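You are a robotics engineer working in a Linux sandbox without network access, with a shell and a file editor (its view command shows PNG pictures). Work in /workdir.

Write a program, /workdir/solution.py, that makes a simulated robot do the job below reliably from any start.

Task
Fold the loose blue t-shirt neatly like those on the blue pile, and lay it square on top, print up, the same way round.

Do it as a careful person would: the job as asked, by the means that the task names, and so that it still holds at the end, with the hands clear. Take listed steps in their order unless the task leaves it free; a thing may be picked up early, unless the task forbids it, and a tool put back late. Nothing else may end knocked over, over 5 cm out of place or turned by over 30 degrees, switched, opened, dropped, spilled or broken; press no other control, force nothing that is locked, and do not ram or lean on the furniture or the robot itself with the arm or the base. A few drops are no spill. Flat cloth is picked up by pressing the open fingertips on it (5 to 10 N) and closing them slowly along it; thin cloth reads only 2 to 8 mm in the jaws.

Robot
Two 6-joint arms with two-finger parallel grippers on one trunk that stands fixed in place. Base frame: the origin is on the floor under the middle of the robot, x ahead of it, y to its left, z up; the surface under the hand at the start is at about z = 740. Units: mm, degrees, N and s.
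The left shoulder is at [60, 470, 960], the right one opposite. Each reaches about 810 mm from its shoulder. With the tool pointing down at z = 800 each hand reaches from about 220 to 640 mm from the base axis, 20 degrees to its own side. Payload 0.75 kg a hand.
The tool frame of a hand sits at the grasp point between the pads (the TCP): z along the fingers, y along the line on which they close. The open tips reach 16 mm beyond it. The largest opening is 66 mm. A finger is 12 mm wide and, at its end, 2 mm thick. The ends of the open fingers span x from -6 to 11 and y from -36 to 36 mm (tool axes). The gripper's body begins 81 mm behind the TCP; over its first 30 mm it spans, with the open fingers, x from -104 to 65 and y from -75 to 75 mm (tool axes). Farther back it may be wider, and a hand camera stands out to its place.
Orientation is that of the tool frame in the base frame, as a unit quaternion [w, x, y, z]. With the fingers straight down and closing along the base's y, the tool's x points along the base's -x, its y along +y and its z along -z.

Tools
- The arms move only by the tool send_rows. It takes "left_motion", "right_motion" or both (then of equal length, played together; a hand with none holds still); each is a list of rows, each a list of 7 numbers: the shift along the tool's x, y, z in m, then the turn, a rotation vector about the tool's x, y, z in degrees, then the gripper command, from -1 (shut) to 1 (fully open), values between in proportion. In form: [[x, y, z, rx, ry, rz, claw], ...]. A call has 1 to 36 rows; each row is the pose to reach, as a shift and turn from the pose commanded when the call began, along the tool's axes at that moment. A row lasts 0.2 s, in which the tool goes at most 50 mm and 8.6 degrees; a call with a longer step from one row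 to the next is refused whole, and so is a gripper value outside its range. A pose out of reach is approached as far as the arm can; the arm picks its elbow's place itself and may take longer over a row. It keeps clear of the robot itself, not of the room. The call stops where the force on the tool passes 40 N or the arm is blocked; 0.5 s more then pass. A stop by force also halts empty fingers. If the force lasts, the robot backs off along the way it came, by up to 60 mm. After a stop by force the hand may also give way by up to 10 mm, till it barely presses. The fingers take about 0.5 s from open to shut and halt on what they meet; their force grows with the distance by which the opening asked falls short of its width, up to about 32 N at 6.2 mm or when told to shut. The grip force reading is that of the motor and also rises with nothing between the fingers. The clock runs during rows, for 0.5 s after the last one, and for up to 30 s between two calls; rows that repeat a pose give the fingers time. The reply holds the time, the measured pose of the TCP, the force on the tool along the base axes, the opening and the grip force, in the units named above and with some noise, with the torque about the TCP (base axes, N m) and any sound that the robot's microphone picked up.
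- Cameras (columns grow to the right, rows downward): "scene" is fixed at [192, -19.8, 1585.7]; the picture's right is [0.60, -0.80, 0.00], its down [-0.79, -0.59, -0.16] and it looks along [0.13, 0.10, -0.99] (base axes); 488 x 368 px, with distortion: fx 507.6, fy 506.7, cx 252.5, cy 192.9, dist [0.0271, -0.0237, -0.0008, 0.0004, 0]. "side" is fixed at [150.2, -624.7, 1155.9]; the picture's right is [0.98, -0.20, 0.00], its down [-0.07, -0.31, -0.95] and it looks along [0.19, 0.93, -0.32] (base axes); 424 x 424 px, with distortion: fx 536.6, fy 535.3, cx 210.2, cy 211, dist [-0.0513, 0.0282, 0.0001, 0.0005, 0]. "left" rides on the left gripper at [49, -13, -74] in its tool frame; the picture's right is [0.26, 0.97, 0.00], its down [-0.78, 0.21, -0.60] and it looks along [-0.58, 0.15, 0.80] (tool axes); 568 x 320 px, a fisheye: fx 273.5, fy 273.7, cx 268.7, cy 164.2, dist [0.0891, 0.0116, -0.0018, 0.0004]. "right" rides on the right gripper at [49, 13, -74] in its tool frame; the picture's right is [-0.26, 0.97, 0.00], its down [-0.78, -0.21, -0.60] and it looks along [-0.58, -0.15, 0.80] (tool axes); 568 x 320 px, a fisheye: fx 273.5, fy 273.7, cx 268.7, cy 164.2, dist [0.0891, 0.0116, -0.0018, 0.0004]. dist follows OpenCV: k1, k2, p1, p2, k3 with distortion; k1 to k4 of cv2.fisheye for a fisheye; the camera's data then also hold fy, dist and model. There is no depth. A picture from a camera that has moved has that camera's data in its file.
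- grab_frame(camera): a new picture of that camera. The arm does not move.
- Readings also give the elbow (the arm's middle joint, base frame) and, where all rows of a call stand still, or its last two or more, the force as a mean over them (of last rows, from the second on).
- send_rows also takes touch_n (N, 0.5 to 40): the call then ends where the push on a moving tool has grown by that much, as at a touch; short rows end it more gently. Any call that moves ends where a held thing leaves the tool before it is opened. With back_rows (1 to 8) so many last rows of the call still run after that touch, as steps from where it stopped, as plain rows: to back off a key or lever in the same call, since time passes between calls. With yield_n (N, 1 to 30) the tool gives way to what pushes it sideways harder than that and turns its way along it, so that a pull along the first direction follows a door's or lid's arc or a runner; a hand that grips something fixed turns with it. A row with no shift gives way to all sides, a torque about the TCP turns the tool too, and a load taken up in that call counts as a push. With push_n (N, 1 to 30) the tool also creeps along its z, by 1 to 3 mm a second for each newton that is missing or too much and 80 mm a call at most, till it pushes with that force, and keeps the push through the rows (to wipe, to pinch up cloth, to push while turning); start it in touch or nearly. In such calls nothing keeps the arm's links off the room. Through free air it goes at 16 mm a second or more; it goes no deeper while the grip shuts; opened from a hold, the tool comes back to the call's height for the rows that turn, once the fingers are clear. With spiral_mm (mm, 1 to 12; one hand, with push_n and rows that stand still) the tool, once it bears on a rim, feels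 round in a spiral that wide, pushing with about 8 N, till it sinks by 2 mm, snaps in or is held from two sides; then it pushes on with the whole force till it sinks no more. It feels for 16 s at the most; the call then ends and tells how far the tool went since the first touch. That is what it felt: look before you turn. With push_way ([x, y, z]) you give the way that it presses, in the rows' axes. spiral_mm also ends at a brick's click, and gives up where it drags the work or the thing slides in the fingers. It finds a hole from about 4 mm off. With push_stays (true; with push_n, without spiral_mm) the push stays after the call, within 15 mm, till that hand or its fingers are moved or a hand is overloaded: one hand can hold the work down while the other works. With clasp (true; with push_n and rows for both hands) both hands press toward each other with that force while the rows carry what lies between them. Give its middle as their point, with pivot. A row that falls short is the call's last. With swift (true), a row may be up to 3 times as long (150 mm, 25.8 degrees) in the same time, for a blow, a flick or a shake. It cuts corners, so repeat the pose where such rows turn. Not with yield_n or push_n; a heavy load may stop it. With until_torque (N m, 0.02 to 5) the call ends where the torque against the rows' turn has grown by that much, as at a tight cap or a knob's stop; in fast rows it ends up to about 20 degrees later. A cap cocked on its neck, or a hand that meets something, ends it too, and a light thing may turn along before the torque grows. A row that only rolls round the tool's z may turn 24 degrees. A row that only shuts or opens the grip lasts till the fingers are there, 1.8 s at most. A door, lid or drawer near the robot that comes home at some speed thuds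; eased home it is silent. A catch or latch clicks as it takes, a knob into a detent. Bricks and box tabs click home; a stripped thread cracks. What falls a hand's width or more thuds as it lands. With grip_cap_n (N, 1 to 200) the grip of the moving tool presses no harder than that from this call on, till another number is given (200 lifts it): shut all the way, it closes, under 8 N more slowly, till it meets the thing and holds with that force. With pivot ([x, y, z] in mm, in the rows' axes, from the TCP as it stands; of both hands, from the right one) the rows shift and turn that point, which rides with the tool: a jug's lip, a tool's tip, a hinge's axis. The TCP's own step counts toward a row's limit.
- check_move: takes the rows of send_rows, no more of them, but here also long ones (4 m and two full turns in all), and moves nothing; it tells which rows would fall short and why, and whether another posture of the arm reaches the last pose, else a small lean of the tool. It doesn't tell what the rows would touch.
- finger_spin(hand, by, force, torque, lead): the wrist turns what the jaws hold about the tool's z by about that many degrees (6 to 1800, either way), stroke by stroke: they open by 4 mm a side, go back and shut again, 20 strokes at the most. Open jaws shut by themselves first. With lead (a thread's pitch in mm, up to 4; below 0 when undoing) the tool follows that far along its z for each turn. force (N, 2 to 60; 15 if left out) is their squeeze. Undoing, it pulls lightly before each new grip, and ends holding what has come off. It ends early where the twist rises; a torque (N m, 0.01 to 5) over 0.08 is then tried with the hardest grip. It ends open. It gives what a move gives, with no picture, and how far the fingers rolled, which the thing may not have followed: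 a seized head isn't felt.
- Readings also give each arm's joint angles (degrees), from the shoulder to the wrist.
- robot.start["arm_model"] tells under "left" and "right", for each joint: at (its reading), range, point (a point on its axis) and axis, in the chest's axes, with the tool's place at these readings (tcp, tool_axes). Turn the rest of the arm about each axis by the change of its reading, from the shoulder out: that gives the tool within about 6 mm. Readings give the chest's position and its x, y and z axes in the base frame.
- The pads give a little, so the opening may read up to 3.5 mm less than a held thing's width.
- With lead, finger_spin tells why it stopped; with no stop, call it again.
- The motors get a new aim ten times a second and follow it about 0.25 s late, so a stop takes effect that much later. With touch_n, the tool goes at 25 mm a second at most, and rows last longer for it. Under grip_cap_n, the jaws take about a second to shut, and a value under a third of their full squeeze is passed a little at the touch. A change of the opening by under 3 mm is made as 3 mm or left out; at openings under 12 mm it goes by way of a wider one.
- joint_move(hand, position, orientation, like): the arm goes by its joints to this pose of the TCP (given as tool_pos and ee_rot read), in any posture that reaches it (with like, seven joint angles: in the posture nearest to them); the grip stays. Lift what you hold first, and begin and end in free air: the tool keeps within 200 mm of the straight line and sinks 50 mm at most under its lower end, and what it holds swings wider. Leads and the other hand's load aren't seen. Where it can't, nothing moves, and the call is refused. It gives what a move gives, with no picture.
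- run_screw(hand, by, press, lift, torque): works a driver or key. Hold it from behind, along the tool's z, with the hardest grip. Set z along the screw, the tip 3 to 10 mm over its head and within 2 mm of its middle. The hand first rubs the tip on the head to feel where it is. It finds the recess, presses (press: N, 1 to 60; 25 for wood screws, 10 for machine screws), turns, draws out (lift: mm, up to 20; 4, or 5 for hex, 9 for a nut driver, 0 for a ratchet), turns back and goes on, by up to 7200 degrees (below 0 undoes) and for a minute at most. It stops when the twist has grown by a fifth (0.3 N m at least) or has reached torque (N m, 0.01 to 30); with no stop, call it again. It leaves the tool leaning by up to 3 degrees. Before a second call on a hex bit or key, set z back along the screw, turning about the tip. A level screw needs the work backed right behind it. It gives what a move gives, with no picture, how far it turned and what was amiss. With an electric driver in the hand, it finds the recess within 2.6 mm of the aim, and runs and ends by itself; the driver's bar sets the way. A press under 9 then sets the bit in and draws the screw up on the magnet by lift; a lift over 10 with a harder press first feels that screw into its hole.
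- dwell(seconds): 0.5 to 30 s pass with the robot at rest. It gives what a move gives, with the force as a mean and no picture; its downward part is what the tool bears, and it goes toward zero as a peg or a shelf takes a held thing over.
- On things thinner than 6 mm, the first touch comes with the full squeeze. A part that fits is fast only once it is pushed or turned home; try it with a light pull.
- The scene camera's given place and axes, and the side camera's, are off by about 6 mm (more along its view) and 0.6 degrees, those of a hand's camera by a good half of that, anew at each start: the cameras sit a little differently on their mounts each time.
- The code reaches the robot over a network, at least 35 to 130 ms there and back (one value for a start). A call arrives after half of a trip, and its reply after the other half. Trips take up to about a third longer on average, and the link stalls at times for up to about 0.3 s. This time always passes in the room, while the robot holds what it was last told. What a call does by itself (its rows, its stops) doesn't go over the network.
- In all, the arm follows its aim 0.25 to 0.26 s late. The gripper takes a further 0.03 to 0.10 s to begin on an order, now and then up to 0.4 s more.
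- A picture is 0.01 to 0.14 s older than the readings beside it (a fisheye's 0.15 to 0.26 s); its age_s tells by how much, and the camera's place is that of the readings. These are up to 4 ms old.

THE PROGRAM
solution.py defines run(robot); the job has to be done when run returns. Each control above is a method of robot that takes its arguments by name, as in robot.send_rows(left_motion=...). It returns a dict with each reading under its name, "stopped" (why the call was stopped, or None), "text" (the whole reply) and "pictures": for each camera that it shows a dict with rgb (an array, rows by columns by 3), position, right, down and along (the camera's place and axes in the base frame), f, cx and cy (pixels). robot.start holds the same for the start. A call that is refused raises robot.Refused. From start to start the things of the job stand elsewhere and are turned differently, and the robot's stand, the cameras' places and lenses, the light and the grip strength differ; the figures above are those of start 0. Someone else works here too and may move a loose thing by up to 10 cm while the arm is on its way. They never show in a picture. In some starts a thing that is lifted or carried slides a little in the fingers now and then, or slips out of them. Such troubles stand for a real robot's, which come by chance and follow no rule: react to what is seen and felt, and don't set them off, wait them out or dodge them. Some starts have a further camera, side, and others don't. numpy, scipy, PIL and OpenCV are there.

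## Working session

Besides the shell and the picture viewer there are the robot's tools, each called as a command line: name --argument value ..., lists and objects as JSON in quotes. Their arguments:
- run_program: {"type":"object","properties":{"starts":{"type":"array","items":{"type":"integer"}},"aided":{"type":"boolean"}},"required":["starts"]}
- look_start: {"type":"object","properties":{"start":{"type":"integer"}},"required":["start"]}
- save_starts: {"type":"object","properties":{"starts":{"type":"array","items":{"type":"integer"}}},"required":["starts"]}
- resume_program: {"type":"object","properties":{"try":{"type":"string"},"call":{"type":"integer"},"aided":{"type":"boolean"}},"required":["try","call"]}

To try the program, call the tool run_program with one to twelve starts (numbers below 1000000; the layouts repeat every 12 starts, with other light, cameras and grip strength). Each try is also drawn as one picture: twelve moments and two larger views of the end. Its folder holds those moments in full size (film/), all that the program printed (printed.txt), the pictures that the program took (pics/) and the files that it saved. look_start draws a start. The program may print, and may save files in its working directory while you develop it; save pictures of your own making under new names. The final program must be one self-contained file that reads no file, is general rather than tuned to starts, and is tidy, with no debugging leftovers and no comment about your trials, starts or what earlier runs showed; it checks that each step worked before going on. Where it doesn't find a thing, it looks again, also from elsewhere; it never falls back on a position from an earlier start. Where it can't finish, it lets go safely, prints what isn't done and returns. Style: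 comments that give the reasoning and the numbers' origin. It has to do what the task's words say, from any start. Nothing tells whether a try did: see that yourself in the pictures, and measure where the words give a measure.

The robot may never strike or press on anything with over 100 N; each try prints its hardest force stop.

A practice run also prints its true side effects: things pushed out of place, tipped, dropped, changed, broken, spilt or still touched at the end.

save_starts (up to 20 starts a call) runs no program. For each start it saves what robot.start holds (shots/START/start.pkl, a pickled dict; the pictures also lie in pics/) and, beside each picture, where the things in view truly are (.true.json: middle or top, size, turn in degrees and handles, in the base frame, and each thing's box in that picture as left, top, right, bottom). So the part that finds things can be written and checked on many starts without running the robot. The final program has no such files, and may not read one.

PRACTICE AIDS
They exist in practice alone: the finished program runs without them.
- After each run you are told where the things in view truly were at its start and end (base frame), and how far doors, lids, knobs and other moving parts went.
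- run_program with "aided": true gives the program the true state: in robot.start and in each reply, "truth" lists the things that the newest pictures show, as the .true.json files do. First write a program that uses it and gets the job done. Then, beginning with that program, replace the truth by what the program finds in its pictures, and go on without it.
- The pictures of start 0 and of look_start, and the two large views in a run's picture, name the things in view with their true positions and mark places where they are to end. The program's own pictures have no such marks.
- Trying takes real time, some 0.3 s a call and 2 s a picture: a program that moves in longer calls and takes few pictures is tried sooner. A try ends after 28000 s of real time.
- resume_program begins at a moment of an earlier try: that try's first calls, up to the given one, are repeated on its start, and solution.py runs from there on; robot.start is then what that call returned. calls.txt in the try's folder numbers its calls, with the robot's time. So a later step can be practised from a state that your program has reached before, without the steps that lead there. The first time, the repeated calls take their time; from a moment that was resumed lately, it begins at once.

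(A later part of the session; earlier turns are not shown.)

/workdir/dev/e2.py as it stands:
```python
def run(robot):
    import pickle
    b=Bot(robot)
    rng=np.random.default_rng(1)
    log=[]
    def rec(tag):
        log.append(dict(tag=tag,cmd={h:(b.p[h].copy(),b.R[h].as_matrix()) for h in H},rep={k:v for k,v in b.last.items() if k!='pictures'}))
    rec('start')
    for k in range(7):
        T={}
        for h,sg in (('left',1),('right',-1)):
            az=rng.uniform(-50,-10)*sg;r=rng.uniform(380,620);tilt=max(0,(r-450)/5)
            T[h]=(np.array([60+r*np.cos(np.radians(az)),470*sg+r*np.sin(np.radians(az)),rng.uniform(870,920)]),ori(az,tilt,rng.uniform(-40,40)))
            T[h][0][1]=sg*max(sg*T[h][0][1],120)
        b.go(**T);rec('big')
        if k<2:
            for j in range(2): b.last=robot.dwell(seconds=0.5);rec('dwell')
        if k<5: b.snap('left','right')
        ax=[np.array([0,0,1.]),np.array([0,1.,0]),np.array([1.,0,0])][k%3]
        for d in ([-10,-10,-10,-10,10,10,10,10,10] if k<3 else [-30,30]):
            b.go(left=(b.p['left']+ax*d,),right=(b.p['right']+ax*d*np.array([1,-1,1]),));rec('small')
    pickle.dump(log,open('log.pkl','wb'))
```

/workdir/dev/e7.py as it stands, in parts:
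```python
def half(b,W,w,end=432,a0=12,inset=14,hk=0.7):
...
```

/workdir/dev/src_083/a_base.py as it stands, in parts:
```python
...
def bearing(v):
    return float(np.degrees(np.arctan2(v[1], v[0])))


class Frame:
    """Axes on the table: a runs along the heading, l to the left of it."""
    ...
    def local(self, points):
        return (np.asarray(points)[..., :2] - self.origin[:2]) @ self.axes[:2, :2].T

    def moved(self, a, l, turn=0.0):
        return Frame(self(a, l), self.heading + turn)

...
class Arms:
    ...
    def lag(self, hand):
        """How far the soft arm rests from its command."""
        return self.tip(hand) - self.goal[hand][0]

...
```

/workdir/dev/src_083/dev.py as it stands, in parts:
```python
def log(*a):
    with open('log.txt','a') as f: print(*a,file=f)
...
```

View /workdir/m.png

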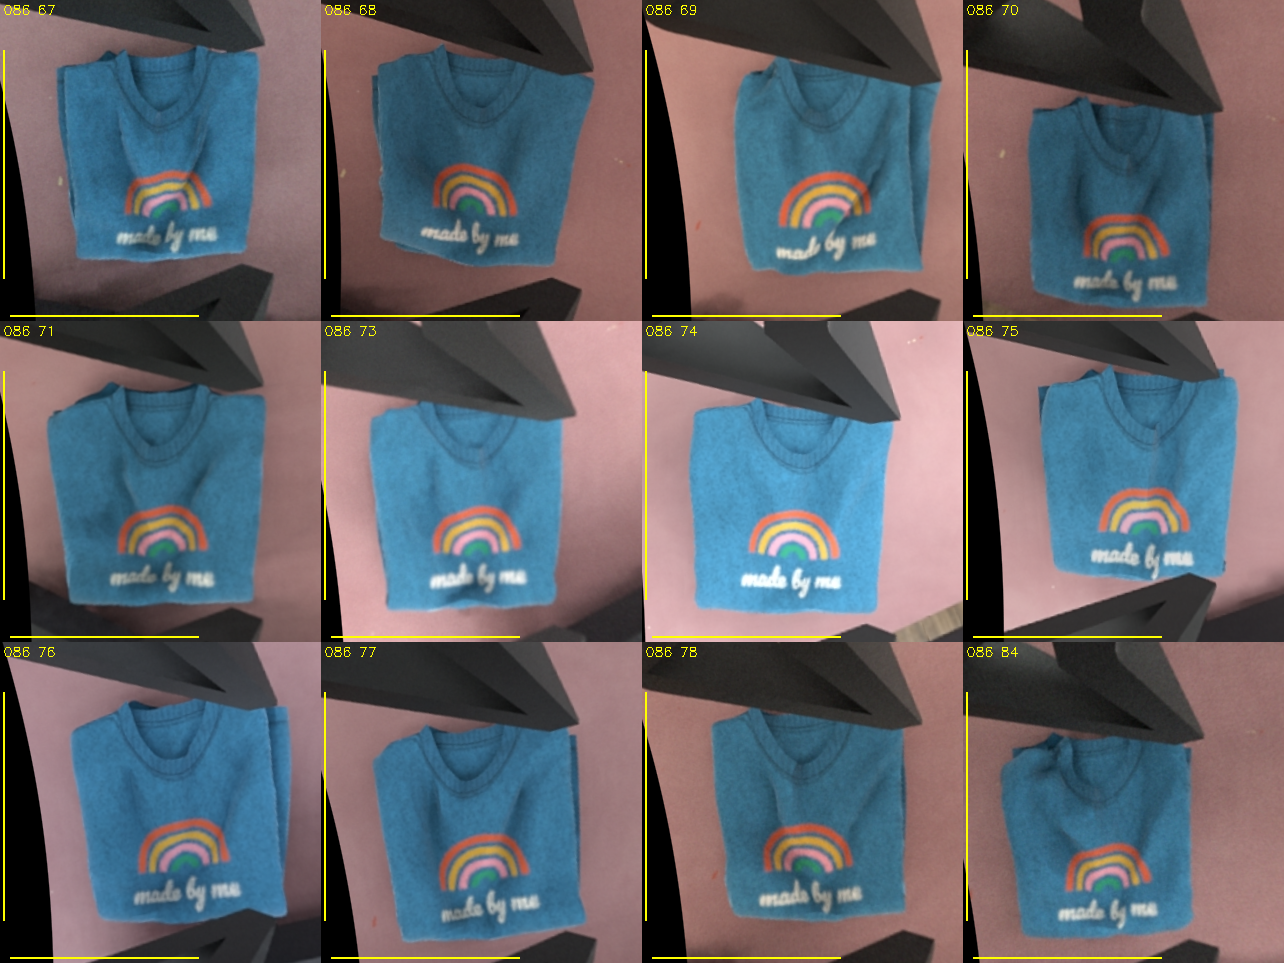

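```bash
cd /workdir && for s in 69 68; do echo == $s; grep -v -E "press|^MARK|^locate|^unmoved|  miss" runs/086_start$s/log.txt | cut -c1-200 | sed -e "s/'own_corners.*'neck/ neck/" | tail -n +5; done
```

```text
== 69
end t 15.7 | l [539.  43. 760.] e[ 2. -0.  4.] F[-12.  11.   2.] w2.8
TRUTH hold0 {'corners': [[228, -117, 742], [578, -186, 742], [638, 159, 750], [220, 146, 756]], 'top_z': 780, 'own_corners': [[228, -117, 742], [223, 138, 748], [573, 26, 780], [578, -186, 742]], 'nec
  lies [96. 92.] wish [91 84] pull [ -2. -15.] [(20, 96), (70, 94), (120, 94), (170, 93), (220, 94)]
end t 17.2 | l [537.  28. 760.] e[ 1. -2. -0.] F[ 8. -6.  1.] w2.8
TRUTH hold0 {'corners': [[228, -117, 742], [578, -186, 742], [642, 151, 747], [220, 140, 751]], 'top_z': 779, 'own_corners': [[228, -117, 742], [224, 134, 752], [570, 10, 779], [578, -186, 742]], 'nec
  lies [92. 83.] wish [91 84] pull [ 0. -0.] [(20, 91), (70, 90), (120, 90), (170, 85), (220, 83)]
first [93. 87. 89.]
TRUTH first {'corners': [[228, -117, 742], [578, -186, 742], [643, 151, 747], [220, 141, 750]], 'top_z': 768, 'own_corners': [[228, -117, 742], [224, 134, 751], [560, -7, 758], [578, -186, 742]], 'nec
  look right [  6. -12.] 0 1.0 lag [2. 2. 7.] tilt 0.0 az -28.0 rise 0
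down t 29.1 | r [ 541. -182.  729.] e[ 4.  3. 12.] F[-6. -3. 11.] w33.6
  look right [ 7. -1.] 0 1.0 lag [ 4.  3. 12.] tilt 0.0 az -28.0 rise -3
down t 33.0 | r [ 548. -183.  728.] e[ 3.  5. 13.] F[-11.  -7.  13.] w33.6
  look right [-3. -1.] 0 0.99 lag [ 3.  5. 13.] tilt 0.0 az -28.0 rise -3
shut t 35.0 | r [ 548. -183.  728.] e[ 4. 10. 13.] F[ 8.  5. 12.] w2.4
pull [  0. -62.   0.]
TRUTH pulled {'corners': [[569, -239, 741], [668, 71, 746], [248, 119, 749], [222, -139, 742]], 'top_z': 767, 'own_corners': [[222, -139, 742], [252, 112, 750], [565, -75, 758], [560, -242, 743]], 'ne
end t 42.6 | r [570.   6. 763.] e[ 1. -1.  1.] F[-15. -13.   2.] w2.4
TRUTH hold1 {'corners': [[645, -113, 745], [669, 69, 746], [248, 119, 749], [231, -74, 753]], 'top_z': 778,  neck': 
  lies [107.  96.] wish [89. 82.] pull [ 2. 31.] [(20, 105), (70, 105), (120, 103), (170, 102), (220, 101)]
end t 44.4 | r [574.  30. 763.] e[ 2. -1.  1.] F[-0. -1.  3.] w2.4
TRUTH hold1 {'corners': [[650, -103, 743], [670, 69, 746], [248, 119, 749], [233, -56, 747]], 'top_z': 778,  neck': 
  lies [91. 90.] wish [89. 82.] pull [-4. 13.] [(20, 91), (70, 90), (120, 91), (170, 88), (220, 89)]
end t 45.9 | r [572.  43. 763.] e[1. 1. 1.] F[6. 6. 0.] w2.4
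TRUTH hold1 {'corners': [[655, -94, 742], [670, 69, 746], [248, 119, 749], [233, -53, 751]], 'top_z': 776,  neck': [
  lies [88. 81.] wish [89. 82.] pull [0. 0.] [(20, 87), (70, 87), (120, 85), (170, 84), (220, 83)]
strip [236.  31.] -6.3 len 442.0 w [177, 177, 170, 171, 172] off 28.9
TRUTH second {'corners': [[650, -100, 749], [670, 69, 746], [248, 119, 749], [233, -54, 750]], 'top_z': 768,  neck':
pull 1 [-38.  11.   0.] to [199.  41.   0.] -5
  look left [-0. -2.] 2 0.96 lag [ 6. -2.  4.] tilt 16.0 az -180.0 rise 0
down t 58.7 | l [273. 110. 740.] e[ 7. -4.  9.] F[ 0.  1. 11.] w36.8
  look left [-0. -2.] 8 0.95 lag [ 7. -4.  9.] tilt 16.0 az -180.0 rise 5
shut t 60.8 | l [273. 110. 740.] e[ 6. -8.  9.] F[ 3. -5. 11.] w4.4
strip [205.  46.] -5.7 len 442.0 w [174, 176, 172, 172, 172] off 0.0
TRUTH drawn {'corners': [[619, -80, 750], [640, 87, 748], [217, 135, 751], [201, -36, 749]], 'top_z': 768,  neck': [
corners [array([426.,  80.]), array([424., -84.])]
  look left [5. 6.] -2 0.95 lag [-2.  1.  5.] tilt 36.0 az -45.0 rise 0
  look right [6. 0.] 4 0.98 lag [-1. -1.  2.] tilt 30.0 az 45.0 rise 0
down t 77.1 | l [634.  83. 736.] e[ 3. -4. 15.] F[-13.   6.  10.] w44.4 | r [617. -72. 727.] e[ 5.  7. 18.] F[-7. -5. 12.] w44.4
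  look left [-10.   5.] -2 0.93 lag [ 3. -4. 15.] tilt 36.0 az -45.0 rise 7
  look right [2. 3.] 4 0.99 lag [ 5.  7. 18.] tilt 30.0 az 45.0 rise 1
down t 81.5 | l [622.  91. 735.] e[ 2. -4. 15.] F[-14.   8.  12.] w44.4
  look left [-6.  9.] 4 0.9 lag [ 2. -4. 15.] tilt 36.0 az -45.0 rise 7
shut t 83.7 | l [622.  91. 735.] e[  0. -10.  15.] F[-12.   6.  11.] w3.2 | r [617. -72. 727.] e[ 4. 14. 19.] F[ 2.  3. 11.] w2.8
  aside [ -5. -12.]
land t 89.4 | l [275. 104. 774.] e[ 7. -1.  5.] F[ 2. -2.  3.] w3.2 | r [270. -21. 774.] e[3. 4. 6.] F[2. 1. 4.] w2.4
TRUTH land {'corners': [[436, -49, 759], [436, 127, 756], [244, 140, 749], [229, -33, 749]], 'top_z': 790,  neck': [
rainbow 0.56 (array([ 48., -10.]), 0.0)
  fold [232.5 238.2] 150 hem 48
land t 91.7 | l [251. 111. 774.] e[ 8. -2.  3.] F[ 3. -2.  3.] w3.2 | r [235.  -6. 774.] e[6. 2. 5.] F[2. 1. 3.] w2.4
TRUTH land {'corners': [[420, -46, 765], [426, 129, 756], [241, 140, 747], [228, -34, 746]], 'top_z': 788,  neck': [2
rainbow 0.79 (array([ 62., -12.]), 0.0)
  fold [219.1 225.1] 151 hem 62
packet [427.  40.] 178.29289626004373 [220. 189.]
TRUTH half {'corners': [[422, -47, 763], [428, 129, 755], [241, 141, 747], [228, -35, 746]], 'top_z': 784,  neck': [2
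rainbow 0.96 (array([62.,  2.]), 4.0)
pile? (380, 460) [404. 418.] 12.0 1.0
pile? [404. 418.] [404. 424.] 12.0 0.99
pile [400. 422.] 12.0 1.0
PILE pile [388.0, 442.0, 792.0] 11.0
TRUTH pile {'corners': [[422, -47, 763], [428, 129, 755], [241, 141, 747], [228, -35, 746]], 'top_z': 784,  neck': [2
rainbow 1.11 (array([54.,  3.]), -1.0)
packet [427.  37.] 176.79289626004373 [224. 188.]
  look left [ 1. -0.] -2 0.99 lag [ 5. -3.  7.] tilt 0.0 az -270.0 rise 0
down t 120.0 | l [417.  42. 730.] e[ 6. -4. 15.] F[ 3. -2. 13.] w44.4
shut t 122.0 | l [417.  42. 730.] e[ 2. -9. 15.] F[-10.  11.  14.] w4.8
turned t 135.5 | l [405.  76. 765.] e[0. 2. 2.] F[-9. 11.  2.] w3.6
CHECK tow 91
packet [379.  74.] 28.0 [216. 188.]
TRUTH round {'corners': [[420, -3, 756], [599, 104, 763], [510, 241, 756], [344, 137, 759]], 'top_z': 785,  neck': [
gauge [3. 2.] 0.5
seen ('F', [289.8458567269186, 398.35810854495577], 12.977453777309577)
PILE bare [388.0, 442.0, 792.0] 11.0
TRUTH bare {'corners': [[420, -3, 756], [599, 104, 763], [510, 241, 756], [344, 137, 759]], 'top_z': 785,  neck': [5
  look left [-12.  12.] -2 0.99 lag [ 1. -1.  4.] tilt 0.0 az 0.0 rise 0
  look left [-2.  3.] -2 0.99 lag [-2. -2. -8.] tilt 0.0 az 0.0 rise 0
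  look left [-0.  0.] 0 0.97 lag [ 2. -2. -3.] tilt 0.0 az 0.0 rise 0
survey [383. 437.   0.] 13.0
P [276.28362216 412.67822703   0.        ] 12.977453777309602 W [378.9309232   73.98977188   0.        ] 28.0
  look left [-3. -1.] 0 0.97 lag [ 3. -5.  7.] tilt 0.0 az 0.0 rise 0
  look left [-0.  1.] 0 1.0 lag [ 3. -1.  8.] tilt 0.0 az 0.0 rise 0
down t 164.3 | l [429. 184. 733.] e[ 7. -4. 13.] F[-1.  0. 13.] w65.2
shut t 167.3 | l [434. 175. 733.] e[ 8. -9. 15.] F[-5.  2. 14.] w9.6
got [104.  66.] [-3. -1.  0.]
CHECK held 111
laid t 171.3 | l [416. 500. 820.] e[ 2. -6.  5.] F[3. 0. 3.] w8.8
CHECK square 113
rainbow 0.99 (array([118.,  -6.]), 11.0)
  print [ 64. -26.] 11
PILE over [388.0, 442.0, 792.0] 12.0
TRUTH over {'corners': [[375, 330, 826], [544, 374, 777], [496, 556, 821], [319, 491, 823]], 'top_z': 848,  neck': 
over lies [ 63. -24.] 12.1
  look left [ 6. -5.] -2 0.99 lag [-2. -5.  2.] tilt 0.0 az 90.0 rise 0
draw -5 [-30.   8.   0.] plan (array([ 34., -14.]), 5.8)
  look left [1. 0.] -2 0.95 lag [ 0. -5.  4.] tilt 0.0 az 90.0 rise 0
down t 186.6 | l [351. 407. 797.] e[ 4. -5.  6.] F[-2.  1. 13.] w44.0
shut t 190.5 | l [351. 407. 797.] e[11. -3.  8.] F[ 4.  0. 16.] w3.6
drawn t 192.4 | l [329. 405. 817.] e[ 2. -3. -2.] F[ 9. -1. -4.] w3.6
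rainbow 0.88 (array([87., -4.]), -1.0)
  print [ 29. -13.] -1
lies [ 29. -12.] -1.5 [34. 36. 32. 29.]
PILE laid [388.0, 442.0, 792.0] 12.0
TRUTH laid {'corners': [[335, 328, 818], [514, 341, 789], [490, 532, 814], [300, 492, 823]], 'top_z': 844,  neck': 
draw 40 [-30.  12.   0.] plan (array([0., 0.]), -0.4)
  look left [0. 0.] -2 0.97 lag [ 3. -4.  5.] tilt 0.0 az 90.0 rise 0
down t 204.6 | l [303. 453. 802.] e[ 3. -4.  5.] F[-4. -0. 18.] w43.6
shut t 207.4 | l [303. 453. 803.] e[ 4. -3.  3.] F[-0.  0.  6.] w2.4
drawn t 209.2 | l [280. 455. 821.] e[ 2. -4. -1.] F[ 8. -2. -2.] w2.4
rainbow 0.8 (array([58., -4.]), 9.0)
  print [  3. -23.] 9
lies [  2. -10.] -1.6 [11. 17. 16. 10.]
PILE laid [388.0, 442.0, 792.0] 12.0
TRUTH laid {'corners': [[316, 327, 818], [497, 339, 799], [469, 532, 815], [274, 490, 821]], 'top_z': 840,  neck': 
PILE end [388.0, 442.0, 792.0] 12.0
TRUTH end {'corners': [[316, 327, 818], [497, 339, 799], [469, 532, 815], [274, 490, 821]], 'top_z': 840,  neck': [
== 68
end t 14.9 | r [524. -15. 758.] e[ 1. -3.  1.] F[-14. -14.   4.] w2.9
TRUTH hold0 {'corners': [[201, -144, 750], [626, -127, 744], [540, 207, 742], [194, 115, 742]], 'top_z': 776, 'own_corners': [[206, -132, 747], [194, 115, 742], [540, 207, 742], [554, -19, 776]], 'nec
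  lies [97. 84.] wish [91 84] pull [3. 4.] [(20, 94), (70, 95), (120, 93), (170, 92), (220, 89), (270, 89)]
end t 16.3 | r [527. -11. 758.] e[-0. -3. -3.] F[-5. -5.  1.] w2.9
TRUTH hold0 {'corners': [[201, -139, 754], [626, -127, 744], [540, 207, 742], [194, 115, 742]], 'top_z': 772, 'own_corners': [[207, -128, 747], [194, 115, 742], [540, 207, 742], [555, -13, 772]], 'nec
  lies [89. 87.] wish [91 84] pull [-2.  4.] [(20, 88), (70, 89), (120, 87), (170, 87), (220, 86), (270, 88)]
first [90. 89. 90.]
TRUTH first {'corners': [[201, -140, 752], [626, -127, 744], [540, 207, 742], [194, 115, 742]], 'top_z': 767,  neck
  look left [ 2. -2.] -4 1.0 lag [ 0. -2.  7.] tilt 0.0 az 28.0 rise 0
down t 27.4 | l [506. 193. 730.] e[ 1. -3. 10.] F[ 2. -1. 12.] w34.5
  look left [6. 3.] -4 1.0 lag [ 1. -3. 10.] tilt 0.0 az 28.0 rise -4
down t 31.2 | l [513. 196. 729.] e[-1. -2. 10.] F[-18.  10.  19.] w35.1
  look left [-3.  1.] -4 1.0 lag [-1. -2. 10.] tilt 0.0 az 28.0 rise -4
shut t 33.9 | l [513. 196. 732.] e[ 4. -6.  9.] F[ 1. -1.  8.] w3.2
pull [ 0. 33.  0.]
TRUTH pulled {'corners': [[218, -131, 752], [640, -75, 743], [531, 237, 743], [187, 122, 742]], 'top_z': 766,  neck
end t 40.7 | l [538. -21. 762.] e[ 1. -0.  4.] F[ 3. -3.  3.] w3.2
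TRUTH hold1 {'corners': [[218, -131, 752], [641, -74, 743], [617, 97, 748], [198, 53, 758]], 'top_z': 789,  neck': [
  lies [102.  90.] wish [92. 82.] pull [  1. -17.] [(20, 101), (70, 101), (120, 98), (170, 96), (220, 95), (270, 94)]
end t 42.4 | l [542. -37. 762.] e[0. 1. 1.] F[-4.  4.  3.] w3.2
TRUTH hold1 {'corners': [[218, -131, 752], [641, -74, 743], [622, 88, 745], [199, 43, 754]], 'top_z': 788,  neck': [6
  lies [93. 78.] wish [92. 82.] pull [ 0. -0.] [(20, 88), (70, 90), (120, 90), (170, 86), (220, 84), (270, 84)]
strip [206. -40.] 7.1 len 444.0 w [185, 185, 181, 176, 175] off 3.3
TRUTH second {'corners': [[218, -131, 752], [641, -74, 743], [617, 94, 751], [198, 50, 749]], 'top_z': 769,  neck': 
pull -1 [-15.   1.   0.] to [193. -38.   0.] 6
  look right [ 1. -6.] 0 0.97 lag [ 1. -1.  3.] tilt 16.0 az 180.0 rise 0
down t 56.1 | r [ 250. -128.  734.] e[2. 3. 8.] F[-2. -3. 12.] w36.8
  look right [ 0. -1.] -2 0.97 lag [2. 3. 8.] tilt 16.0 az 180.0 rise -1
shut t 58.2 | r [ 250. -128.  734.] e[4. 7. 9.] F[-1.  1. 11.] w3.2
strip [197. -48.] 7.5 len 442.0 w [181, 184, 182, 178, 175] off 0.0
TRUTH drawn {'corners': [[211, -138, 753], [633, -79, 745], [605, 88, 752], [188, 40, 748]], 'top_z': 769,  neck': [6
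corners [array([426.,  82.]), array([426., -85.])]
  look left [-13.   1.] -2 0.97 lag [-0.  0. -1.] tilt 24.0 az -45.0 rise 0
  look right [-11.   4.] 4 0.96 lag [-2. -3.  1.] tilt 36.0 az 45.0 rise 0
down t 74.6 | l [588.  83. 727.] e[ 5. -3. 15.] F[-6.  3. 13.] w44.1 | r [612. -65. 729.] e[ 4.  4. 14.] F[-9. -6. 12.] w44.1
  look left [ 6. -8.] -4 0.97 lag [ 5. -3. 15.] tilt 24.0 az -45.0 rise -2
  look right [-5.  1.] 4 0.94 lag [ 4.  4. 14.] tilt 36.0 az 45.0 rise -1
shut t 76.9 | l [588.  83. 727.] e[  3. -10.  15.] F[-1.  0.  9.] w3.8 | r [612. -65. 729.] e[ 0. 12. 15.] F[-1.  0. 10.] w3.5
  aside [-12.  nan]
land t 82.4 | l [258.  42. 774.] e[ 3. -1.  7.] F[ 1. -0.  3.] w3.5 | r [ 265. -102.  774.] e[5. 2. 4.] F[2. 1. 3.] w3.2
TRUTH land {'corners': [[239, -141, 751], [441, -109, 764], [416, 76, 745], [207, 39, 750]], 'top_z': 799,  neck': [
rainbow 0.97 (array([42., -4.]), 0.0)
  fold [238.8 240.9] 54 hem 42
land t 84.5 | l [217.  49. 774.] e[ 0. -2.  7.] F[ 2. -1.  3.] w3.5 | r [ 220. -101.  774.] e[7. 4. 3.] F[2. 1. 4.] w3.2
TRUTH land {'corners': [[239, -140, 751], [420, -110, 766], [396, 76, 752], [206, 41, 748]], 'top_z': 799,  neck': [
rainbow 1.12 (array([66., -9.]), 0.0)
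  fold [218.5 221. ] 151 hem 66
packet [415. -13.] 187.48771967961284 [231. 206.]
TRUTH half {'corners': [[239, -142, 749], [421, -110, 765], [397, 76, 751], [198, 53, 780]], 'top_z': 787,  neck': [
rainbow 1.14 (array([66., -2.]), -2.0)
pile? (380, 460) [410. 388.] 18.0 0.99
pile? [410. 388.] [416. 388.] 18.0 0.98
pile [418. 392.] 19.0 1.0
PILE pile [408.0, 385.0, 792.0] 21.0
TRUTH pile {'corners': [[239, -142, 749], [421, -110, 765], [397, 76, 751], [198, 53, 780]], 'top_z': 787,  neck': [
rainbow 1.12 (array([54.,  2.]), 0.0)
packet [415. -16.] 185.48771967961284 [232. 206.]
  look left [2. 0.] -6 0.97 lag [-2. -0.  4.] tilt 4.0 az -270.0 rise 0
down t 108.0 | l [413. -14. 729.] e[ 1. -2. 11.] F[ 4. -5. 14.] w43.2
shut t 111.5 | l [413. -14. 729.] e[-1. -8. 12.] F[-3.  3. 10.] w3.2
turned t 125.1 | l [413.  32. 765.] e[0. 1. 3.] F[-10.  12.   2.] w3.2
CHECK tow 90
packet [391.  31.] 31.0 [224. 215.]
TRUTH round {'corners': [[432, -48, 752], [612, 45, 763], [488, 214, 748], [342, 95, 764]], 'top_z': 778,  neck': [57
gauge [5. 3.] -0.5
seen ('F', [313.93754410107397, 362.1110476462402], 18.022537933802184)
PILE bare [408.0, 385.0, 792.0] 21.0
TRUTH bare {'corners': [[432, -48, 752], [612, 45, 763], [488, 214, 748], [342, 95, 764]], 'top_z': 778,  neck': [571
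  look left [-21.  -9.] -4 0.99 lag [-1. -1.  1.] tilt 0.0 az 0.0 rise 0
  look left [-2. -4.] -4 0.99 lag [-2. -1. -9.] tilt 0.0 az 0.0 rise 0
  look left [ 2. -7.] -2 0.96 lag [ 0. -1.  0.] tilt 0.0 az 0.0 rise 0
survey [400. 381.   0.] 20.6
P [297.50200299 342.3816773    0.        ] 20.586334391531864 W [390.96959637  30.81762244   0.        ] 31.0
  look left [ 3. -3.] -8 0.99 lag [ 3. -1.  7.] tilt 0.0 az 0.0 rise 0
  look left [ 2. -3.] -6 1.0 lag [ 2. -2.  6.] tilt 0.0 az 0.0 rise 0
down t 152.7 | l [437. 150. 732.] e[ 2. -1. 10.] F[-2.  4. 11.] w66.1
shut t 155.6 | l [443. 142. 732.] e[ 4. -3. 11.] F[-0.  0.  9.] w9.3
got [102.  84.] [ 4. -5.  0.]
CHECK held 109
laid t 159.9 | l [417. 464. 820.] e[-2. -3.  6.] F[ 2. -0.  4.] w9.0
CHECK square 111
rainbow 0.88 (array([94.,  3.]), 0.0)
  print [32. -4.] 0
PILE over [408.0, 385.0, 792.0] 22.0
TRUTH over {'corners': [[385, 275, 813], [572, 338, 803], [470, 534, 808], [324, 449, 813]], 'top_z': 854,  neck': 
over lies [33. -7.] 5.5
  look left [15.  2.] -6 0.99 lag [ 1. -0.  3.] tilt 0.0 az 90.0 rise 0
  look left [1. 1.] -4 0.97 lag [-5.  1. -1.] tilt 0.0 az 90.0 rise 0
draw -15 [-34.   6.   0.] plan (array([0., 1.]), -0.3)
  look left [5. 2.] -6 0.98 lag [-1.  1.  8.] tilt 0.0 az 90.0 rise 0
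down t 176.0 | l [356. 346. 796.] e[ 3. -4.  8.] F[-4.  1. 16.] w43.2
shut t 178.3 | l [356. 346. 797.] e[ 7. -1.  7.] F[ 4.  1. 12.] w3.8
drawn t 180.1 | l [330. 337. 818.] e[ 1. -1. -1.] F[ 7. -3. -2.] w3.5
rainbow 0.7 (array([58.,  2.]), -3.0)
  print [-4. -2.] -3
lies [-4. -5.] 0.3 [6. 5. 5. 6.]
PILE laid [408.0, 384.0, 792.0] 22.0
TRUTH laid {'corners': [[347, 264, 814], [537, 316, 828], [442, 518, 812], [295, 437, 813]], 'top_z': 853,  neck': 
PILE end [408.0, 384.0, 792.0] 22.0
TRUTH end {'corners': [[347, 264, 814], [537, 316, 828], [442, 518, 812], [295, 437, 813]], 'top_z': 853,  neck': [
```

```bash
cd /workdir && cat > t25.py <<'E'
# lateral offset of upper half (neck) over lower (hem middle), in the packet's axes (+ = packet's left)
import glob,numpy as np,re,sys,ast
exec(open('src/a_base.py').read())
np.set_printoptions(suppress=True,linewidth=200)
E=[]
for r in sorted(sum((glob.glob('runs/%s*'%q) for q in sys.argv[1].split(',')),[])):
    L=open(r+'/log.txt').read()
    if 'TRUTH end' not in L or 'TRUTH half' not in L:continue
    row=[]
    for tag in ('land1','land','half','round','over','end'):
        m=re.findall(r'TRUTH %s (.*)'%tag.strip('1'),L)
        T=ast.literal_eval(m[0 if tag=='land1' else -1]);c=np.array(T['corners'],float)[:,:2];n=np.array(T['neck'],float)[:2];h=np.array(T['own_corners'],float)[:2,:2]
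        c=c[np.argsort(np.linalg.norm(c-h.mean(0),axis=1))]
        f=c[2:].mean(0);F=Frame(f,bearing(h.mean(0)-f))
        row+=[F.local(n)[1]]
    w=np.linalg.norm(c[0]-c[1])
    a=[float(x) for x in re.findall(r'aside \[(.*)\]',L)[-1].split()]
    rb=re.findall(r'TRUTH half.*\nrainbow \S+ \(array\(\[(.*),(.*)\]\), (.*)\)',L)[-1]
    pk=re.findall(r'packet .*\[(\S+) (\S+)\]',L)
    row+=[w,*a,*map(float,rb),float(pk[0][1]),float(pk[-1][1])]
    E.append(row);print(r[5:].ljust(12),np.round(row))
E=np.array(E)
print('land1 land half round over end | far width | aside l r | rainbow a l h | packet w half, round');print(np.nanmean(E,0).round(1));print(np.nanstd(E,0).round(1))
np.save('dev/t25.npy',E)
E
python t25.py 083,084,086
```

```text
083_start120 [ -8.  -4.  -2.  -3.  11.  10. 213.  -6.   2.  66.  -2.   1. 208. 204.]
083_start121 [-13. -21. -19. -21.  -2.  -1. 210.  -9.  -1.  62.   0.   0. 216. 218.]
083_start123 [-13. -16. -15. -17.   8.   6. 188.  -4.  -2.  63.  -4.   1. 202. 200.]
083_start124 [-28. -23. -10. -12.   4.  -6. 203.   9.  nan  63.  -3.   3. 205. 200.]
083_start128 [ -6.  -9. -11. -13.   1.  -1. 193. -14.  -1.  66.  -3.   1. 196. 197.]
083_start131 [ -3.  -5.  -1.  -2.  16.  13. 189.  -5.   1.  63.  -3.   1. 202. 202.]
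083_start55  [-28. -23. -16. -19.  -0.  -2. 196.   3.  nan  60.   0.  -3. 202. 204.]
083_start64  [-12. -16. -13. -15.   6.   7. 209.   5.   3.  63.   4.  -1. 203. 202.]
084_start122 [ -9. -20. -15. -16.   4.   4. 182.  -9.  nan  63.  -6.  -1. 201. 196.]
084_start125 [ -8.  -7.  -2.  -4.   8.   8. 181.  -1.   3.  66.  -3.   3. 184. 186.]
084_start126 [ -4.  -0.   0.  -3.  10.   8. 188.   2.   4.  64.   4.   2. 196. 193.]
084_start127 [ -2.  -7.  -6.  -8.  12.  11. 185. -13. -13.  60.  -8.   3. 191. 194.]
084_start129 [-19. -15. -11. -14.  -1.  -0. 192.   2.   6.  64.   2.   1. 196. 198.]
084_start130 [-10.  -7.  -5.  -8.   3.   1. 192.  -0.  nan  68.  -4.   0. 191. 189.]
084_start50  [-13. -19. -18. -19.   1.   9. 190. -10.  nan  64.  -4.  -1. 197. 199.]
084_start57  [-20. -18. -15. -20.  -8.  -5. 184.  11.  -2.  62.   0.  -1. 196. 188.]
086_start67  [ -6. -11. -10. -16.   1.  -4. 189.  -2. -10.  62.  -6.  -2. 208. 193.]
086_start68  [ -3. -13. -13. -17.  -0.  -5. 223. -12.  nan  66.  -2.  -2. 206. 215.]
086_start69  [  7.  -3.   4.   5.  24.  25. 195.  -5. -12.  62.   2.   4. 189. 188.]
086_start70  [-12. -12. -14. -15.   3.   7. 196.  -1.  nan  62.  -8.  -1. 192. 194.]
086_start71  [-10. -14. -20. -20. -10.  -6. 206. -10.  -2.  63.  -8.   1. 210. 204.]
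086_start73  [-19. -22. -16. -19.   0.  -5. 188.   3.  -5.  69.  -9.  -2. 200. 208.]
086_start74  [-24. -31. -27. -31. -12. -13. 205. -13.  nan  66.  -4.   1. 215. 212.]
086_start75  [-13. -14. -14. -18.   2.  -0. 186.  23.  nan  62.  -4.  -4. 211. 214.]
086_start76  [-14.  -9.  -4.  -4.  13.  15. 214.   7.   4.  63.   0.   1. 203. 207.]
086_start77  [-13. -11. -11. -15.   5.   6. 203.   4.   5.  66.   0.   1. 200. 202.]
086_start78  [ -9.  -1.   1.   1.  14.   8. 192.   4.   0.  62.   3.   1. 193. 190.]
086_start84  [-13.  -9.  -6.  -5.  16.  17. 191.   4.  -2.  63.  -3.  -1. 195. 201.]
land1 land half round over end | far width | aside l r | rainbow a l h | packet w half, round
[-11.6 -12.8 -10.3 -12.5   4.6   3.8 195.8  -1.3  -1.2  63.7  -2.5   0.2 200.3 199.9]
[ 7.6  7.5  7.1  7.9  7.9  8.4 10.7  8.4  5.4  2.2  3.6  1.9  7.7  8.4]
```

```bash
cd /workdir && cat > t26.py <<'E'
import glob,numpy as np,re,sys,ast
exec(open('src/a_base.py').read())
np.set_printoptions(suppress=True,linewidth=200)
num=lambda s:[float(x) for x in re.findall(r'-?\d+\.?\d*',s)]
E=[];D=[]
def state(t,F):
    T=ast.literal_eval(t);c=F.local(np.array(T['corners'],float));h=F.local(np.array(T['own_corners'],float)[:2]);n=F.local(np.array(T['neck'],float))
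    c=c[np.argsort(c[:,0])];return c[:2].mean(0),c[2:].mean(0),h.mean(0),n
for r in sorted(sum((glob.glob('runs/%s*'%q) for q in sys.argv[1].split(',')),[])):
    L=open(r+'/log.txt').read()
    if 'TRUTH end' not in L:continue
    x,y,h=map(float,re.findall(r'PILE end \[(\S+), (\S+), \S+ (\S+)',L)[-1]);F=Frame((x,y),h).moved(-114.5,0)
    near,far,hem,neck=state(re.findall(r'TRUTH over (.*)',L)[-1],F)
    got=num(re.findall(r'\ngot (.*)',L)[-1]);laid=num(re.findall(r'\nlaid t \S+ (.*)',L)[-1]);sv=num(re.findall(r'\nsurvey (.*)',L)[-1])
    P=num(re.findall(r'\nP (.*)',L)[-1])
    row=[near[1],far[1],got[1],*Frame((0,0),h).local(np.array(laid[3:5])),laid[-1],*(F.local(np.array(sv[:2]))-(110,0)),sv[3]-h,P[-1]-h,x,y,h]
    E.append(row);print(r[5:].ljust(12),np.round(row,1))
    parts=L.split('\ndraw ')
    for i in range(1,len(parts)):
        b=state(re.findall(r'TRUTH \w+ (.*)',parts[i-1])[-1],F);a=state(re.findall(r'TRUTH \w+ (.*)',parts[i])[0],F)
        s=re.findall(r'\ndrawn t \S+ (.*)',parts[i])
        if s:
            d=num(parts[i].split('\n')[0]);sh=num(re.findall(r'\nshut t \S+ (.*)',parts[i])[-1]);dn=num(re.findall(r'\ndown t \S+ (.*)',parts[i])[-1])
            D.append((r[5:],i,d[0],d[1],d[2],num(s[-1])[-1],dn[-2],sh[-2],*(a[2]-b[2]),*(a[3]-b[3])))
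E=np.array(E);print('near far | got lag(a,l) w | survey err a l h | W-h | x y h');print(E.mean(0).round(1));print(E.std(0).round(1));print(np.corrcoef(E.T)[:2].round(2))
print('draw: l pull w Fdown Fshut hem move, neck move')
for d in sorted(D,key=lambda d:d[5]):print(d[0].ljust(13),np.round(d[1:],1))
E
python t26.py 083,084,086
```

```text
083_start120 [  0.7   8.2  75.    2.9  -4.1   7.7   5.7   7.   -0.3   5.  362.  419.    2. ]
083_start121 [ -5.5  -9.6  75.   -1.   -7.1   7.8  -0.3   9.9  -0.4  14.  373.  536.  -26. ]
083_start123 [  4.1  -2.1  74.   -0.7  -5.8   8.1  -1.7  -8.2   3.2  20.  377.  505.  -24. ]
083_start124 [  0.9  -0.2  73.    2.   -3.6   7.8   5.1  -6.1   2.4  21.5 341.  470.  -15. ]
083_start128 [ -8.9   5.7  73.   -1.9  -4.6   8.1   1.9   4.3  -1.2  11.  408.  384.   22. ]
083_start131 [ -2.2   8.6  73.    2.3  -6.7   9.2   1.8  -0.9   0.3  10.  344.  496.   26. ]
083_start55  [ -1.8   5.6  75.    1.3  -4.3   9.4  10.6  -0.1   0.4   5.  377.  409.   10. ]
083_start64  [ -7.7   9.5  73.    0.8  -2.9   9.4   0.7  -8.4   3.4  24.  340.  467.  -16. ]
084_start122 [ -1.1   1.7  71.   -0.2  -4.5   9.4   4.8   6.7  -0.6  23.  393.  502.  -24. ]
084_start125 [  7.    3.   66.    1.   -6.    7.6   3.5   0.    1.4  11.  394.  393.    0. ]
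084_start126 [  1.9   2.6  70.    0.2  -5.4  10.1   8.7   2.7   0.7   8.  398.  495.   20. ]
084_start127 [  6.5   7.3  71.    1.1  -5.3  10.1   1.7   1.5   0.4  17.  377.  409.   10. ]
084_start129 [ -0.1   0.4  72.    1.1  -4.3   9.5   5.1  -2.2   0.5  18.  390.  442.   12. ]
084_start130 [  3.4  16.9  69.    0.4  -4.5   8.3   8.2   4.   -0.2  17.  372.  411.   21. ]
084_start50  [  2.3 -18.1  73.   -3.4  -7.    9.4  -4.7   3.5  -0.9  17.  398.  500.  -24. ]
084_start57  [ -6.8  -2.   63.    1.3  -3.4   8.6   3.5  -4.9   0.7  15.5 388.  442.   12. ]
086_start67  [  8.2  -2.3  72.    0.3  -4.1  10.2   5.   -3.1   1.4  14.  377.  409.   10. ]
086_start68  [ -0.4   5.9  84.   -3.   -2.    9.   -4.    0.2  -1.4   9.  408.  384.   22. ]
086_start69  [-22.3  -4.9  66.    0.7  -6.3   8.8  -1.4  -3.9   1.   16.  388.  442.   12. ]
086_start70  [  1.2  14.3  70.    2.1  -2.9   9.    0.8   1.4  -0.9  22.  372.  411.   21. ]
086_start71  [ -4.7   4.5  73.   -0.4  -7.6   9.4   5.9  -1.8   0.7   8.  345.  496.   26. ]
086_start73  [ 10.8   0.6  71.   -1.   -7.1   8.8  -0.3   9.9   0.4  22.  373.  536.  -26. ]
086_start74  [  8.3  12.8  78.    1.    2.7   7.5  -6.    8.3   0.4  23.5 399.  500.  -25. ]
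086_start75  [ -2.9   7.8  77.   -0.7  -5.8   9.2  14.9  -8.5   2.   22.5 376.  505.  -24. ]
086_start76  [ -5.5   2.   73.    3.6  -5.2   9.7   7.1  -5.5   3.8  17.5 339.  467.  -16. ]
086_start77  [ -6.   -7.   75.    1.   -4.    8.    5.5  -3.    0.3   8.  395.  393.    0. ]
086_start78  [  6.7   2.6  70.    0.5  -4.4   9.9   4.2  -0.9   0.9  13.5 398.  495.   20. ]
086_start84  [ 16.7   6.3  71.    1.9  -4.1  10.1   5.6   4.   -2.    8.  363.  419.    2. ]
near far | got lag(a,l) w | survey err a l h | W-h | x y h
[  0.1   2.9  72.4   0.5  -4.7   8.9   3.3   0.2   0.6  15.  377.3 454.9   1. ]
[ 7.4  7.2  3.9  1.6  2.   0.8  4.6  5.3  1.4  5.9 20.5 47.3 18.6]
[[ 1.    0.21  0.08  0.02  0.18  0.17 -0.01  0.35 -0.2   0.02  0.05  0.04 -0.13]
 [ 0.21  1.    0.1   0.39  0.45  0.    0.24  0.06 -0.05  0.07 -0.23 -0.27  0.35]]
draw: l pull w Fdown Fshut hem move, neck move
086_start69   [  2.   40.  -30.   12.    2.4  18.    6.  -16.8   0.5 -20.3   5.3]
084_start126  [  1.   -5.  -30.   -3.    3.   11.   12.   -7.1   1.   -5.7  -1.1]
084_start126  [  2.   -5.  -27.    0.    3.   16.   12.  -26.7  -0.4 -26.6   0.1]
084_start129  [  1.    5.  -30.    0.    3.   15.   10.  -13.2   2.8  -7.4   3.6]
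083_start120  [  1.   -5.  -23.    3.    3.1  19.   10.   -4.6  -2.3  -1.1  -2. ]
083_start121  [  1.   20.  -25.    6.    3.1  20.   15.   -2.7   0.9  -3.6   2.7]
084_start122  [  2.   10.  -28.    6.    3.1  22.    7.  -31.1   0.9 -27.3  -0.1]
083_start55   [  1.    5.  -24.    3.    3.2  22.    8.   -4.2  -0.8 -10.2  -0.2]
083_start55   [  2.   10.  -28.    6.    3.2  22.    8.  -28.5   2.5 -30.6  -0.7]
084_start130  [  2.  -15.  -26.    0.    3.2  14.    9.  -29.2  -2.2 -21.9  -1.2]
086_start75   [  1.    0.  -16.    2.    3.2  13.   11.   -3.9  -1.2  -5.   -1.1]
084_start129  [  2.    0.  -25.    0.    3.3  13.   11.  -28.2   1.9 -29.2   2.1]
086_start73   [  1.    0.  -15.    0.    3.3  12.   13.   -2.7  -0.2  -4.    1.4]
086_start73   [  2.   -5.  -34.    0.    3.3  13.   11.  -25.7   0.3 -25.5  -4.7]
083_start120  [  2.  -10.  -26.    6.    3.4  24.    8.  -25.1  -1.6 -28.1  -3. ]
083_start121  [  2.   25.  -33.    6.    3.4  18.   16.  -22.1   5.4 -18.3   5.5]
083_start124  [  1.    0.  -42.   -4.    3.4  20.   17.  -15.1  -3.5 -16.  -13.6]
083_start124  [  2.   25.  -19.    6.    3.4  20.   11.  -19.7   4.  -21.9   4.5]
084_start122  [  1.    5.  -22.    3.    3.4  20.   18.   -5.2  -0.7  -9.8  -0. ]
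084_start125  [  1.    0.  -35.   -3.    3.4  13.   11.  -17.   -1.  -15.   -0. ]
084_start50   [  1.   20.  -15.    0.    3.4  14.   11.   -2.4   1.7  -5.1   6.5]
086_start67   [  2.   10.  -34.    0.    3.4  12.   10.  -28.5   2.5 -29.6  -0.9]
086_start70   [  1.   -5.  -20.    0.    3.4  13.   15.   -5.   -1.8  -5.7  -1. ]
086_start70   [  2.    5.  -31.    6.    3.4  14.   15.  -32.6  -4.1 -38.1  -1.5]
086_start76   [  1.    5.  -32.    0.    3.4  11.   16.   -8.   -6.5  -6.   -8. ]
086_start78   [  1.   -5.  -26.   -3.    3.4  14.   10.   -4.1   0.4  -8.5  -0.1]
086_start84   [  1.    0.  -18.   -2.    3.4  14.   11.   -4.9   2.2  -5.9   4.2]
083_start131  [  1.    0.  -33.    3.    3.5  23.    7.  -14.3  -0.8 -16.5  -2. ]
083_start131  [  2.   -5.  -24.    6.    3.5  26.   11.  -29.   -2.5 -29.9  -4.3]
084_start127  [  1.    0.  -29.   -3.    3.5  13.   11.  -13.4   4.4 -15.4   4.7]
084_start127  [  2.    5.  -22.    6.    3.5  14.    9.  -25.5  -0.6 -26.5  -0.4]
084_start130  [  1.  -10.  -35.    0.    3.5  14.   12.  -17.2  -5.7 -11.8  -8.3]
084_start50   [  2.   25.  -30.    6.    3.5  15.   17.  -18.1   1.3 -19.9   5.4]
084_start57   [  1.   10.  -28.    3.    3.5  15.   12.  -15.8  -2.3 -11.4  -0.6]
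084_start57   [  2.   20.  -22.    6.    3.5  14.   10.  -28.7   2.  -27.    2.7]
086_start67   [  1.    5.  -20.    0.    3.5  14.   15.   -4.6  -0.2  -5.3  -1.1]
086_start68   [  1.  -15.  -34.    6.    3.5  16.   12.  -26.1  -7.2 -21.4 -12.9]
086_start75   [  2.   -5.  -35.    6.    3.5  12.   12.  -28.  -10.8 -32.4 -13.3]
086_start77   [  1.   10.  -25.    3.    3.5  12.   13.   -8.   -1.   -3.   -2. ]
086_start78   [  2.  -10.  -31.   -6.    3.5  13.   12.  -27.1  -1.3 -25.5  -5.6]
083_start123  [  1.    5.  -28.    0.    3.6  21.   19.   -4.1  -1.8 -11.1   2.7]
083_start123  [  2.   -5.  -27.    0.    3.6  24.   19.  -18.3  -3.2 -21.4  -8.4]
083_start128  [  2.   10.  -23.   12.    3.6  18.    6.  -27.   -1.5 -27.3  -0.8]
083_start64   [  1.    0.  -21.    3.    3.6  22.   18.   -2.5  -2.3  -1.1  -3.4]
083_start64   [  2.    5.  -29.    6.    3.6  21.   20.  -27.1  -3.6 -30.5  -2.5]
086_start69   [  1.   -5.  -30.    8.    3.6  13.   16.  -12.9 -19.8  -4.4 -25.6]
086_start84   [  2.   -5.  -33.    0.    3.6  12.   11.  -34.5  -0.3 -35.    0.2]
083_start128  [  1.   -5.  -17.    7.    3.8  18.    8.   -4.7  -3.5  -6.5  -8.1]
086_start71   [  1.    5.  -27.    5.    3.8  16.    9.   -7.6  -1.9  -3.1   0.4]
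086_start74   [  1.  -15.  -19.   -2.    3.8  15.   14.   -5.   -3.4  -1.9  -3.1]
086_start74   [  2.  -20.  -34.   -6.    3.8  12.   16.  -30.1  -5.2 -24.3  -6.9]
086_start71   [  2.    5.  -29.    6.    4.   15.   14.  -33.5  -0.3 -33.1   0.6]
086_start77   [  2.   25.  -33.    6.    4.2  13.   12.  -30.5  13.  -31.   16. ]
086_start76   [  2.   20.  -36.    6.    4.5  14.   15.  -29.7   4.  -30.4   7.9]
```

```bash
cd /workdir && cat e2.py; python e2.py 086_start6 3 3 >/dev/null
```

```text
# the last top views (over, end) of runs, rectified about the packet's true place, scale 1.2 px/mm
import glob,cv2,numpy as np,re,sys,ast,json
from geo import *
exec(open('src/a_base.py').read());exec(open('src/b_see.py').read())
ims=[];n=int(sys.argv[3]) if sys.argv[3:] else 2
for r in sorted(sum((glob.glob(f'runs/{q}*') for q in sys.argv[1].split(',')),[]),key=lambda r:(r[:8],int(r.split('start')[1]))):
    L=open(r+'/log.txt').read()
    m=re.findall(r'PILE end \[(\S+), (\S+), \S+ (\S+)',L)
    if not m:continue
    x,y,h=map(float,m[-1]);F=Frame((x,y),h).moved(-114.5,0)
    m0=re.findall(r'PILE \w+ \[(\S+), (\S+), \S+ (\S+)',L)
    T=ast.literal_eval(re.findall(r'TRUTH end (.*)',L)[-1]);c=F.local(np.array(T['corners'],float));c=c[np.lexsort((c[:,1]>0,c[:,0]>110))]
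    print(r[5:],'drag',(F.local(np.array([x,y]))-F.local(np.array(m0[0][:2],float))).round(),round(h-float(m0[0][2])),'corners',c.round().astype(int).tolist(),'yaw',round(bearing(c[1]-c[0])-90),'hem',F.local(np.array(T['own_corners'][:2],float)).round().astype(int).tolist(),'neck',F.local(np.array(T['neck'],float)).round(),'top',T['top_z'])
    ps=[p for p in map(loadpic,sorted(glob.glob(r+'/pics/*left.png'))[1:]) if p['position'][2]>1060 and p['along'][2]<-.9]
    for p in [ps[-2],ps[-1]][-n:]:
        im=np.ascontiguousarray(plan_view(p,np.ascontiguousarray(p['rgb'][:,:,::-1]),F.moved(125,0),822,160,1)[0][::-1,::-1])
        cv2.putText(im,r[5:8]+' '+r.split('start')[1],(3,14),0,0.45,(0,255,255),1);im[315:317,10:199]=(0,255,255);im[50:279,3:5]=(0,255,255);ims.append(im)
c=int(sys.argv[2])
while len(ims)%c:ims.append(ims[0]*0)
cv2.imwrite('m.png',np.vstack([np.hstack(ims[i:i+c]) for i in range(0,len(ims),c)]))
```

View /workdir/m.png

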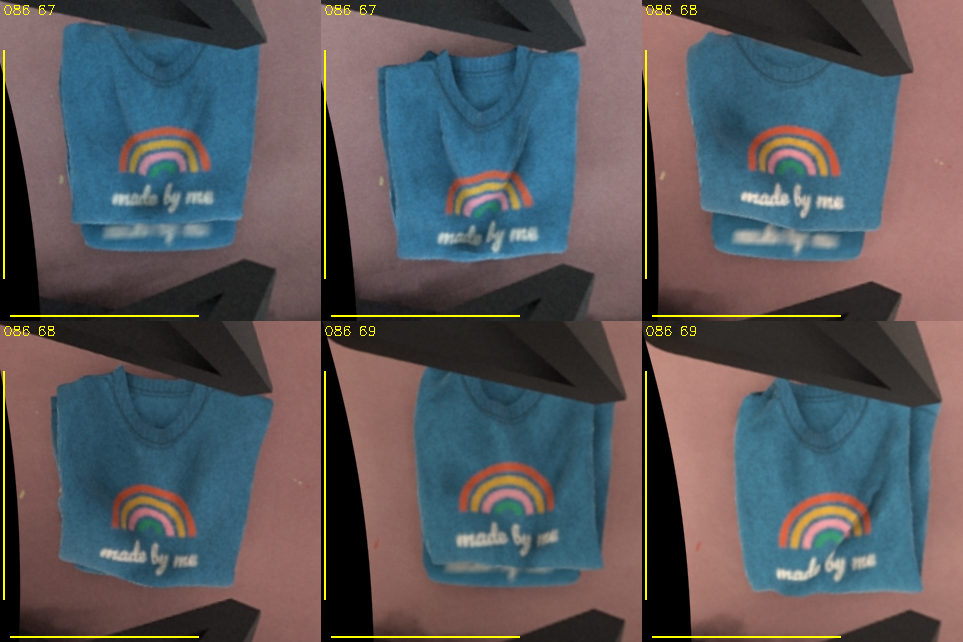

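```bash
cd /workdir && python - <<'E'
import numpy as np
np.set_printoptions(suppress=True,linewidth=200,precision=2)
E=np.load('dev/t25.npy')
names='land1 land half round over end farw asl asr ra rl rh pw pwr'.split()
ok=~np.isnan(E).any(1)
C=np.ma.corrcoef(np.ma.masked_invalid(E).T).data
for i in (0,2,5,6):print(names[i],dict(zip(names,C[i].round(2).tolist())))
for tgt in (2,5):
  for cols in ([10],[11],[10,11],[10,11,12]):
    A=np.c_[np.ones(len(E)),E[:,cols]];k=np.linalg.lstsq(A,E[:,tgt],rcond=None)[0];print(names[tgt],[names[c] for c in cols],k,(E[:,tgt]-A@k).std().round(1))
E
cat v4.py | head -30; cat h4.py | head -40
```

```text
land1 {'land1': 1.0, 'land': 0.76, 'half': 0.6, 'round': 0.59, 'over': 0.56, 'end': 0.58, 'farw': -0.06, 'asl': -0.39, 'asr': -0.41, 'ra': -0.02, 'rl': 0.04, 'rh': 0.33, 'pw': -0.33, 'pwr': -0.3}
half {'land1': 0.6, 'land': 0.89, 'half': 1.0, 'round': 0.98, 'over': 0.86, 'end': 0.72, 'farw': -0.16, 'asl': 0.17, 'asr': -0.02, 'ra': -0.02, 'rl': 0.37, 'rh': 0.49, 'pw': -0.59, 'pwr': -0.54}
end {'land1': 0.58, 'land': 0.69, 'half': 0.72, 'round': 0.8, 'over': 0.91, 'end': 1.0, 'farw': -0.14, 'asl': 0.03, 'asr': -0.09, 'ra': -0.24, 'rl': 0.27, 'rh': 0.38, 'pw': -0.54, 'pwr': -0.36}
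farw {'land1': -0.06, 'land': -0.11, 'half': -0.16, 'round': -0.12, 'over': -0.13, 'end': -0.14, 'farw': 1.0, 'asl': -0.19, 'asr': 0.33, 'ra': 0.15, 'rl': 0.24, 'rh': 0.0, 'pw': 0.54, 'pwr': 0.6}
half ['rl'] [-8.49  0.74] 6.6
half ['rh'] [-10.72   1.85] 6.2
half ['rl', 'rh'] [-9.25  0.58  1.63] 5.9
half ['rl', 'rh', 'pw'] [76.86  0.56  0.98 -0.43] 5.0
end ['rl'] [5.36 0.64] 8.1
end ['rh'] [3.43 1.7 ] 7.8
end ['rl', 'rh'] [4.65 0.48 1.52] 7.6
end ['rl', 'rh', 'pw'] [104.01   0.46   0.77  -0.5 ] 6.7
import glob,cv2,numpy as np,sys
fs=sorted(glob.glob('runs/%s*/pics/*side.png'%sys.argv[1]))[1:]
ims=[cv2.resize(cv2.imread(f)[130:300,120:330],None,fx=2,fy=2,interpolation=cv2.INTER_CUBIC) for f in fs]
c=4
while len(ims)%c:ims.append(ims[0]*0)
cv2.imwrite('m.png',np.vstack([np.hstack(ims[i:i+c]) for i in range(0,len(ims),c)]))
# lateral offset of the upper half (neck) against the lower (hem middle), + = upper to the packet's left; and far width
import glob,numpy as np,re,sys,ast
D=[]
for r in sorted(sum((glob.glob('runs/%s*'%q) for q in sys.argv[1].split(',')),[])):
    L=open(r+'/log.txt').read();o=[];w=[];e=[]
    if 'TRUTH end' not in L:continue
    for tag in('half','round','over','end'):
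        T=ast.literal_eval(re.findall(r'TRUTH %s (.*)'%tag,L)[-1]);c=np.array(T['corners'],float)[:,:2];n=np.array(T['neck'][:2],float);h=np.mean(T['own_corners'][:2],0)[:2]
        c=c[np.argsort(np.linalg.norm(c-n,axis=1))];ax=c[:2].mean(0)-c[2:].mean(0);ax/=np.linalg.norm(ax);la=np.array([-ax[1],ax[0]])
        o.append((n-h)@la);w.append(abs((c[0]-c[1])@la));e.append((n-h)@ax)
    D.append(o+w+e);print(r[5:].ljust(12),np.round(o).astype(int),np.round(w).astype(int),np.round(e).astype(int),re.findall(r'aside (.*)',L))
print(np.mean(D,0).round(),np.std(D,0).round())
```

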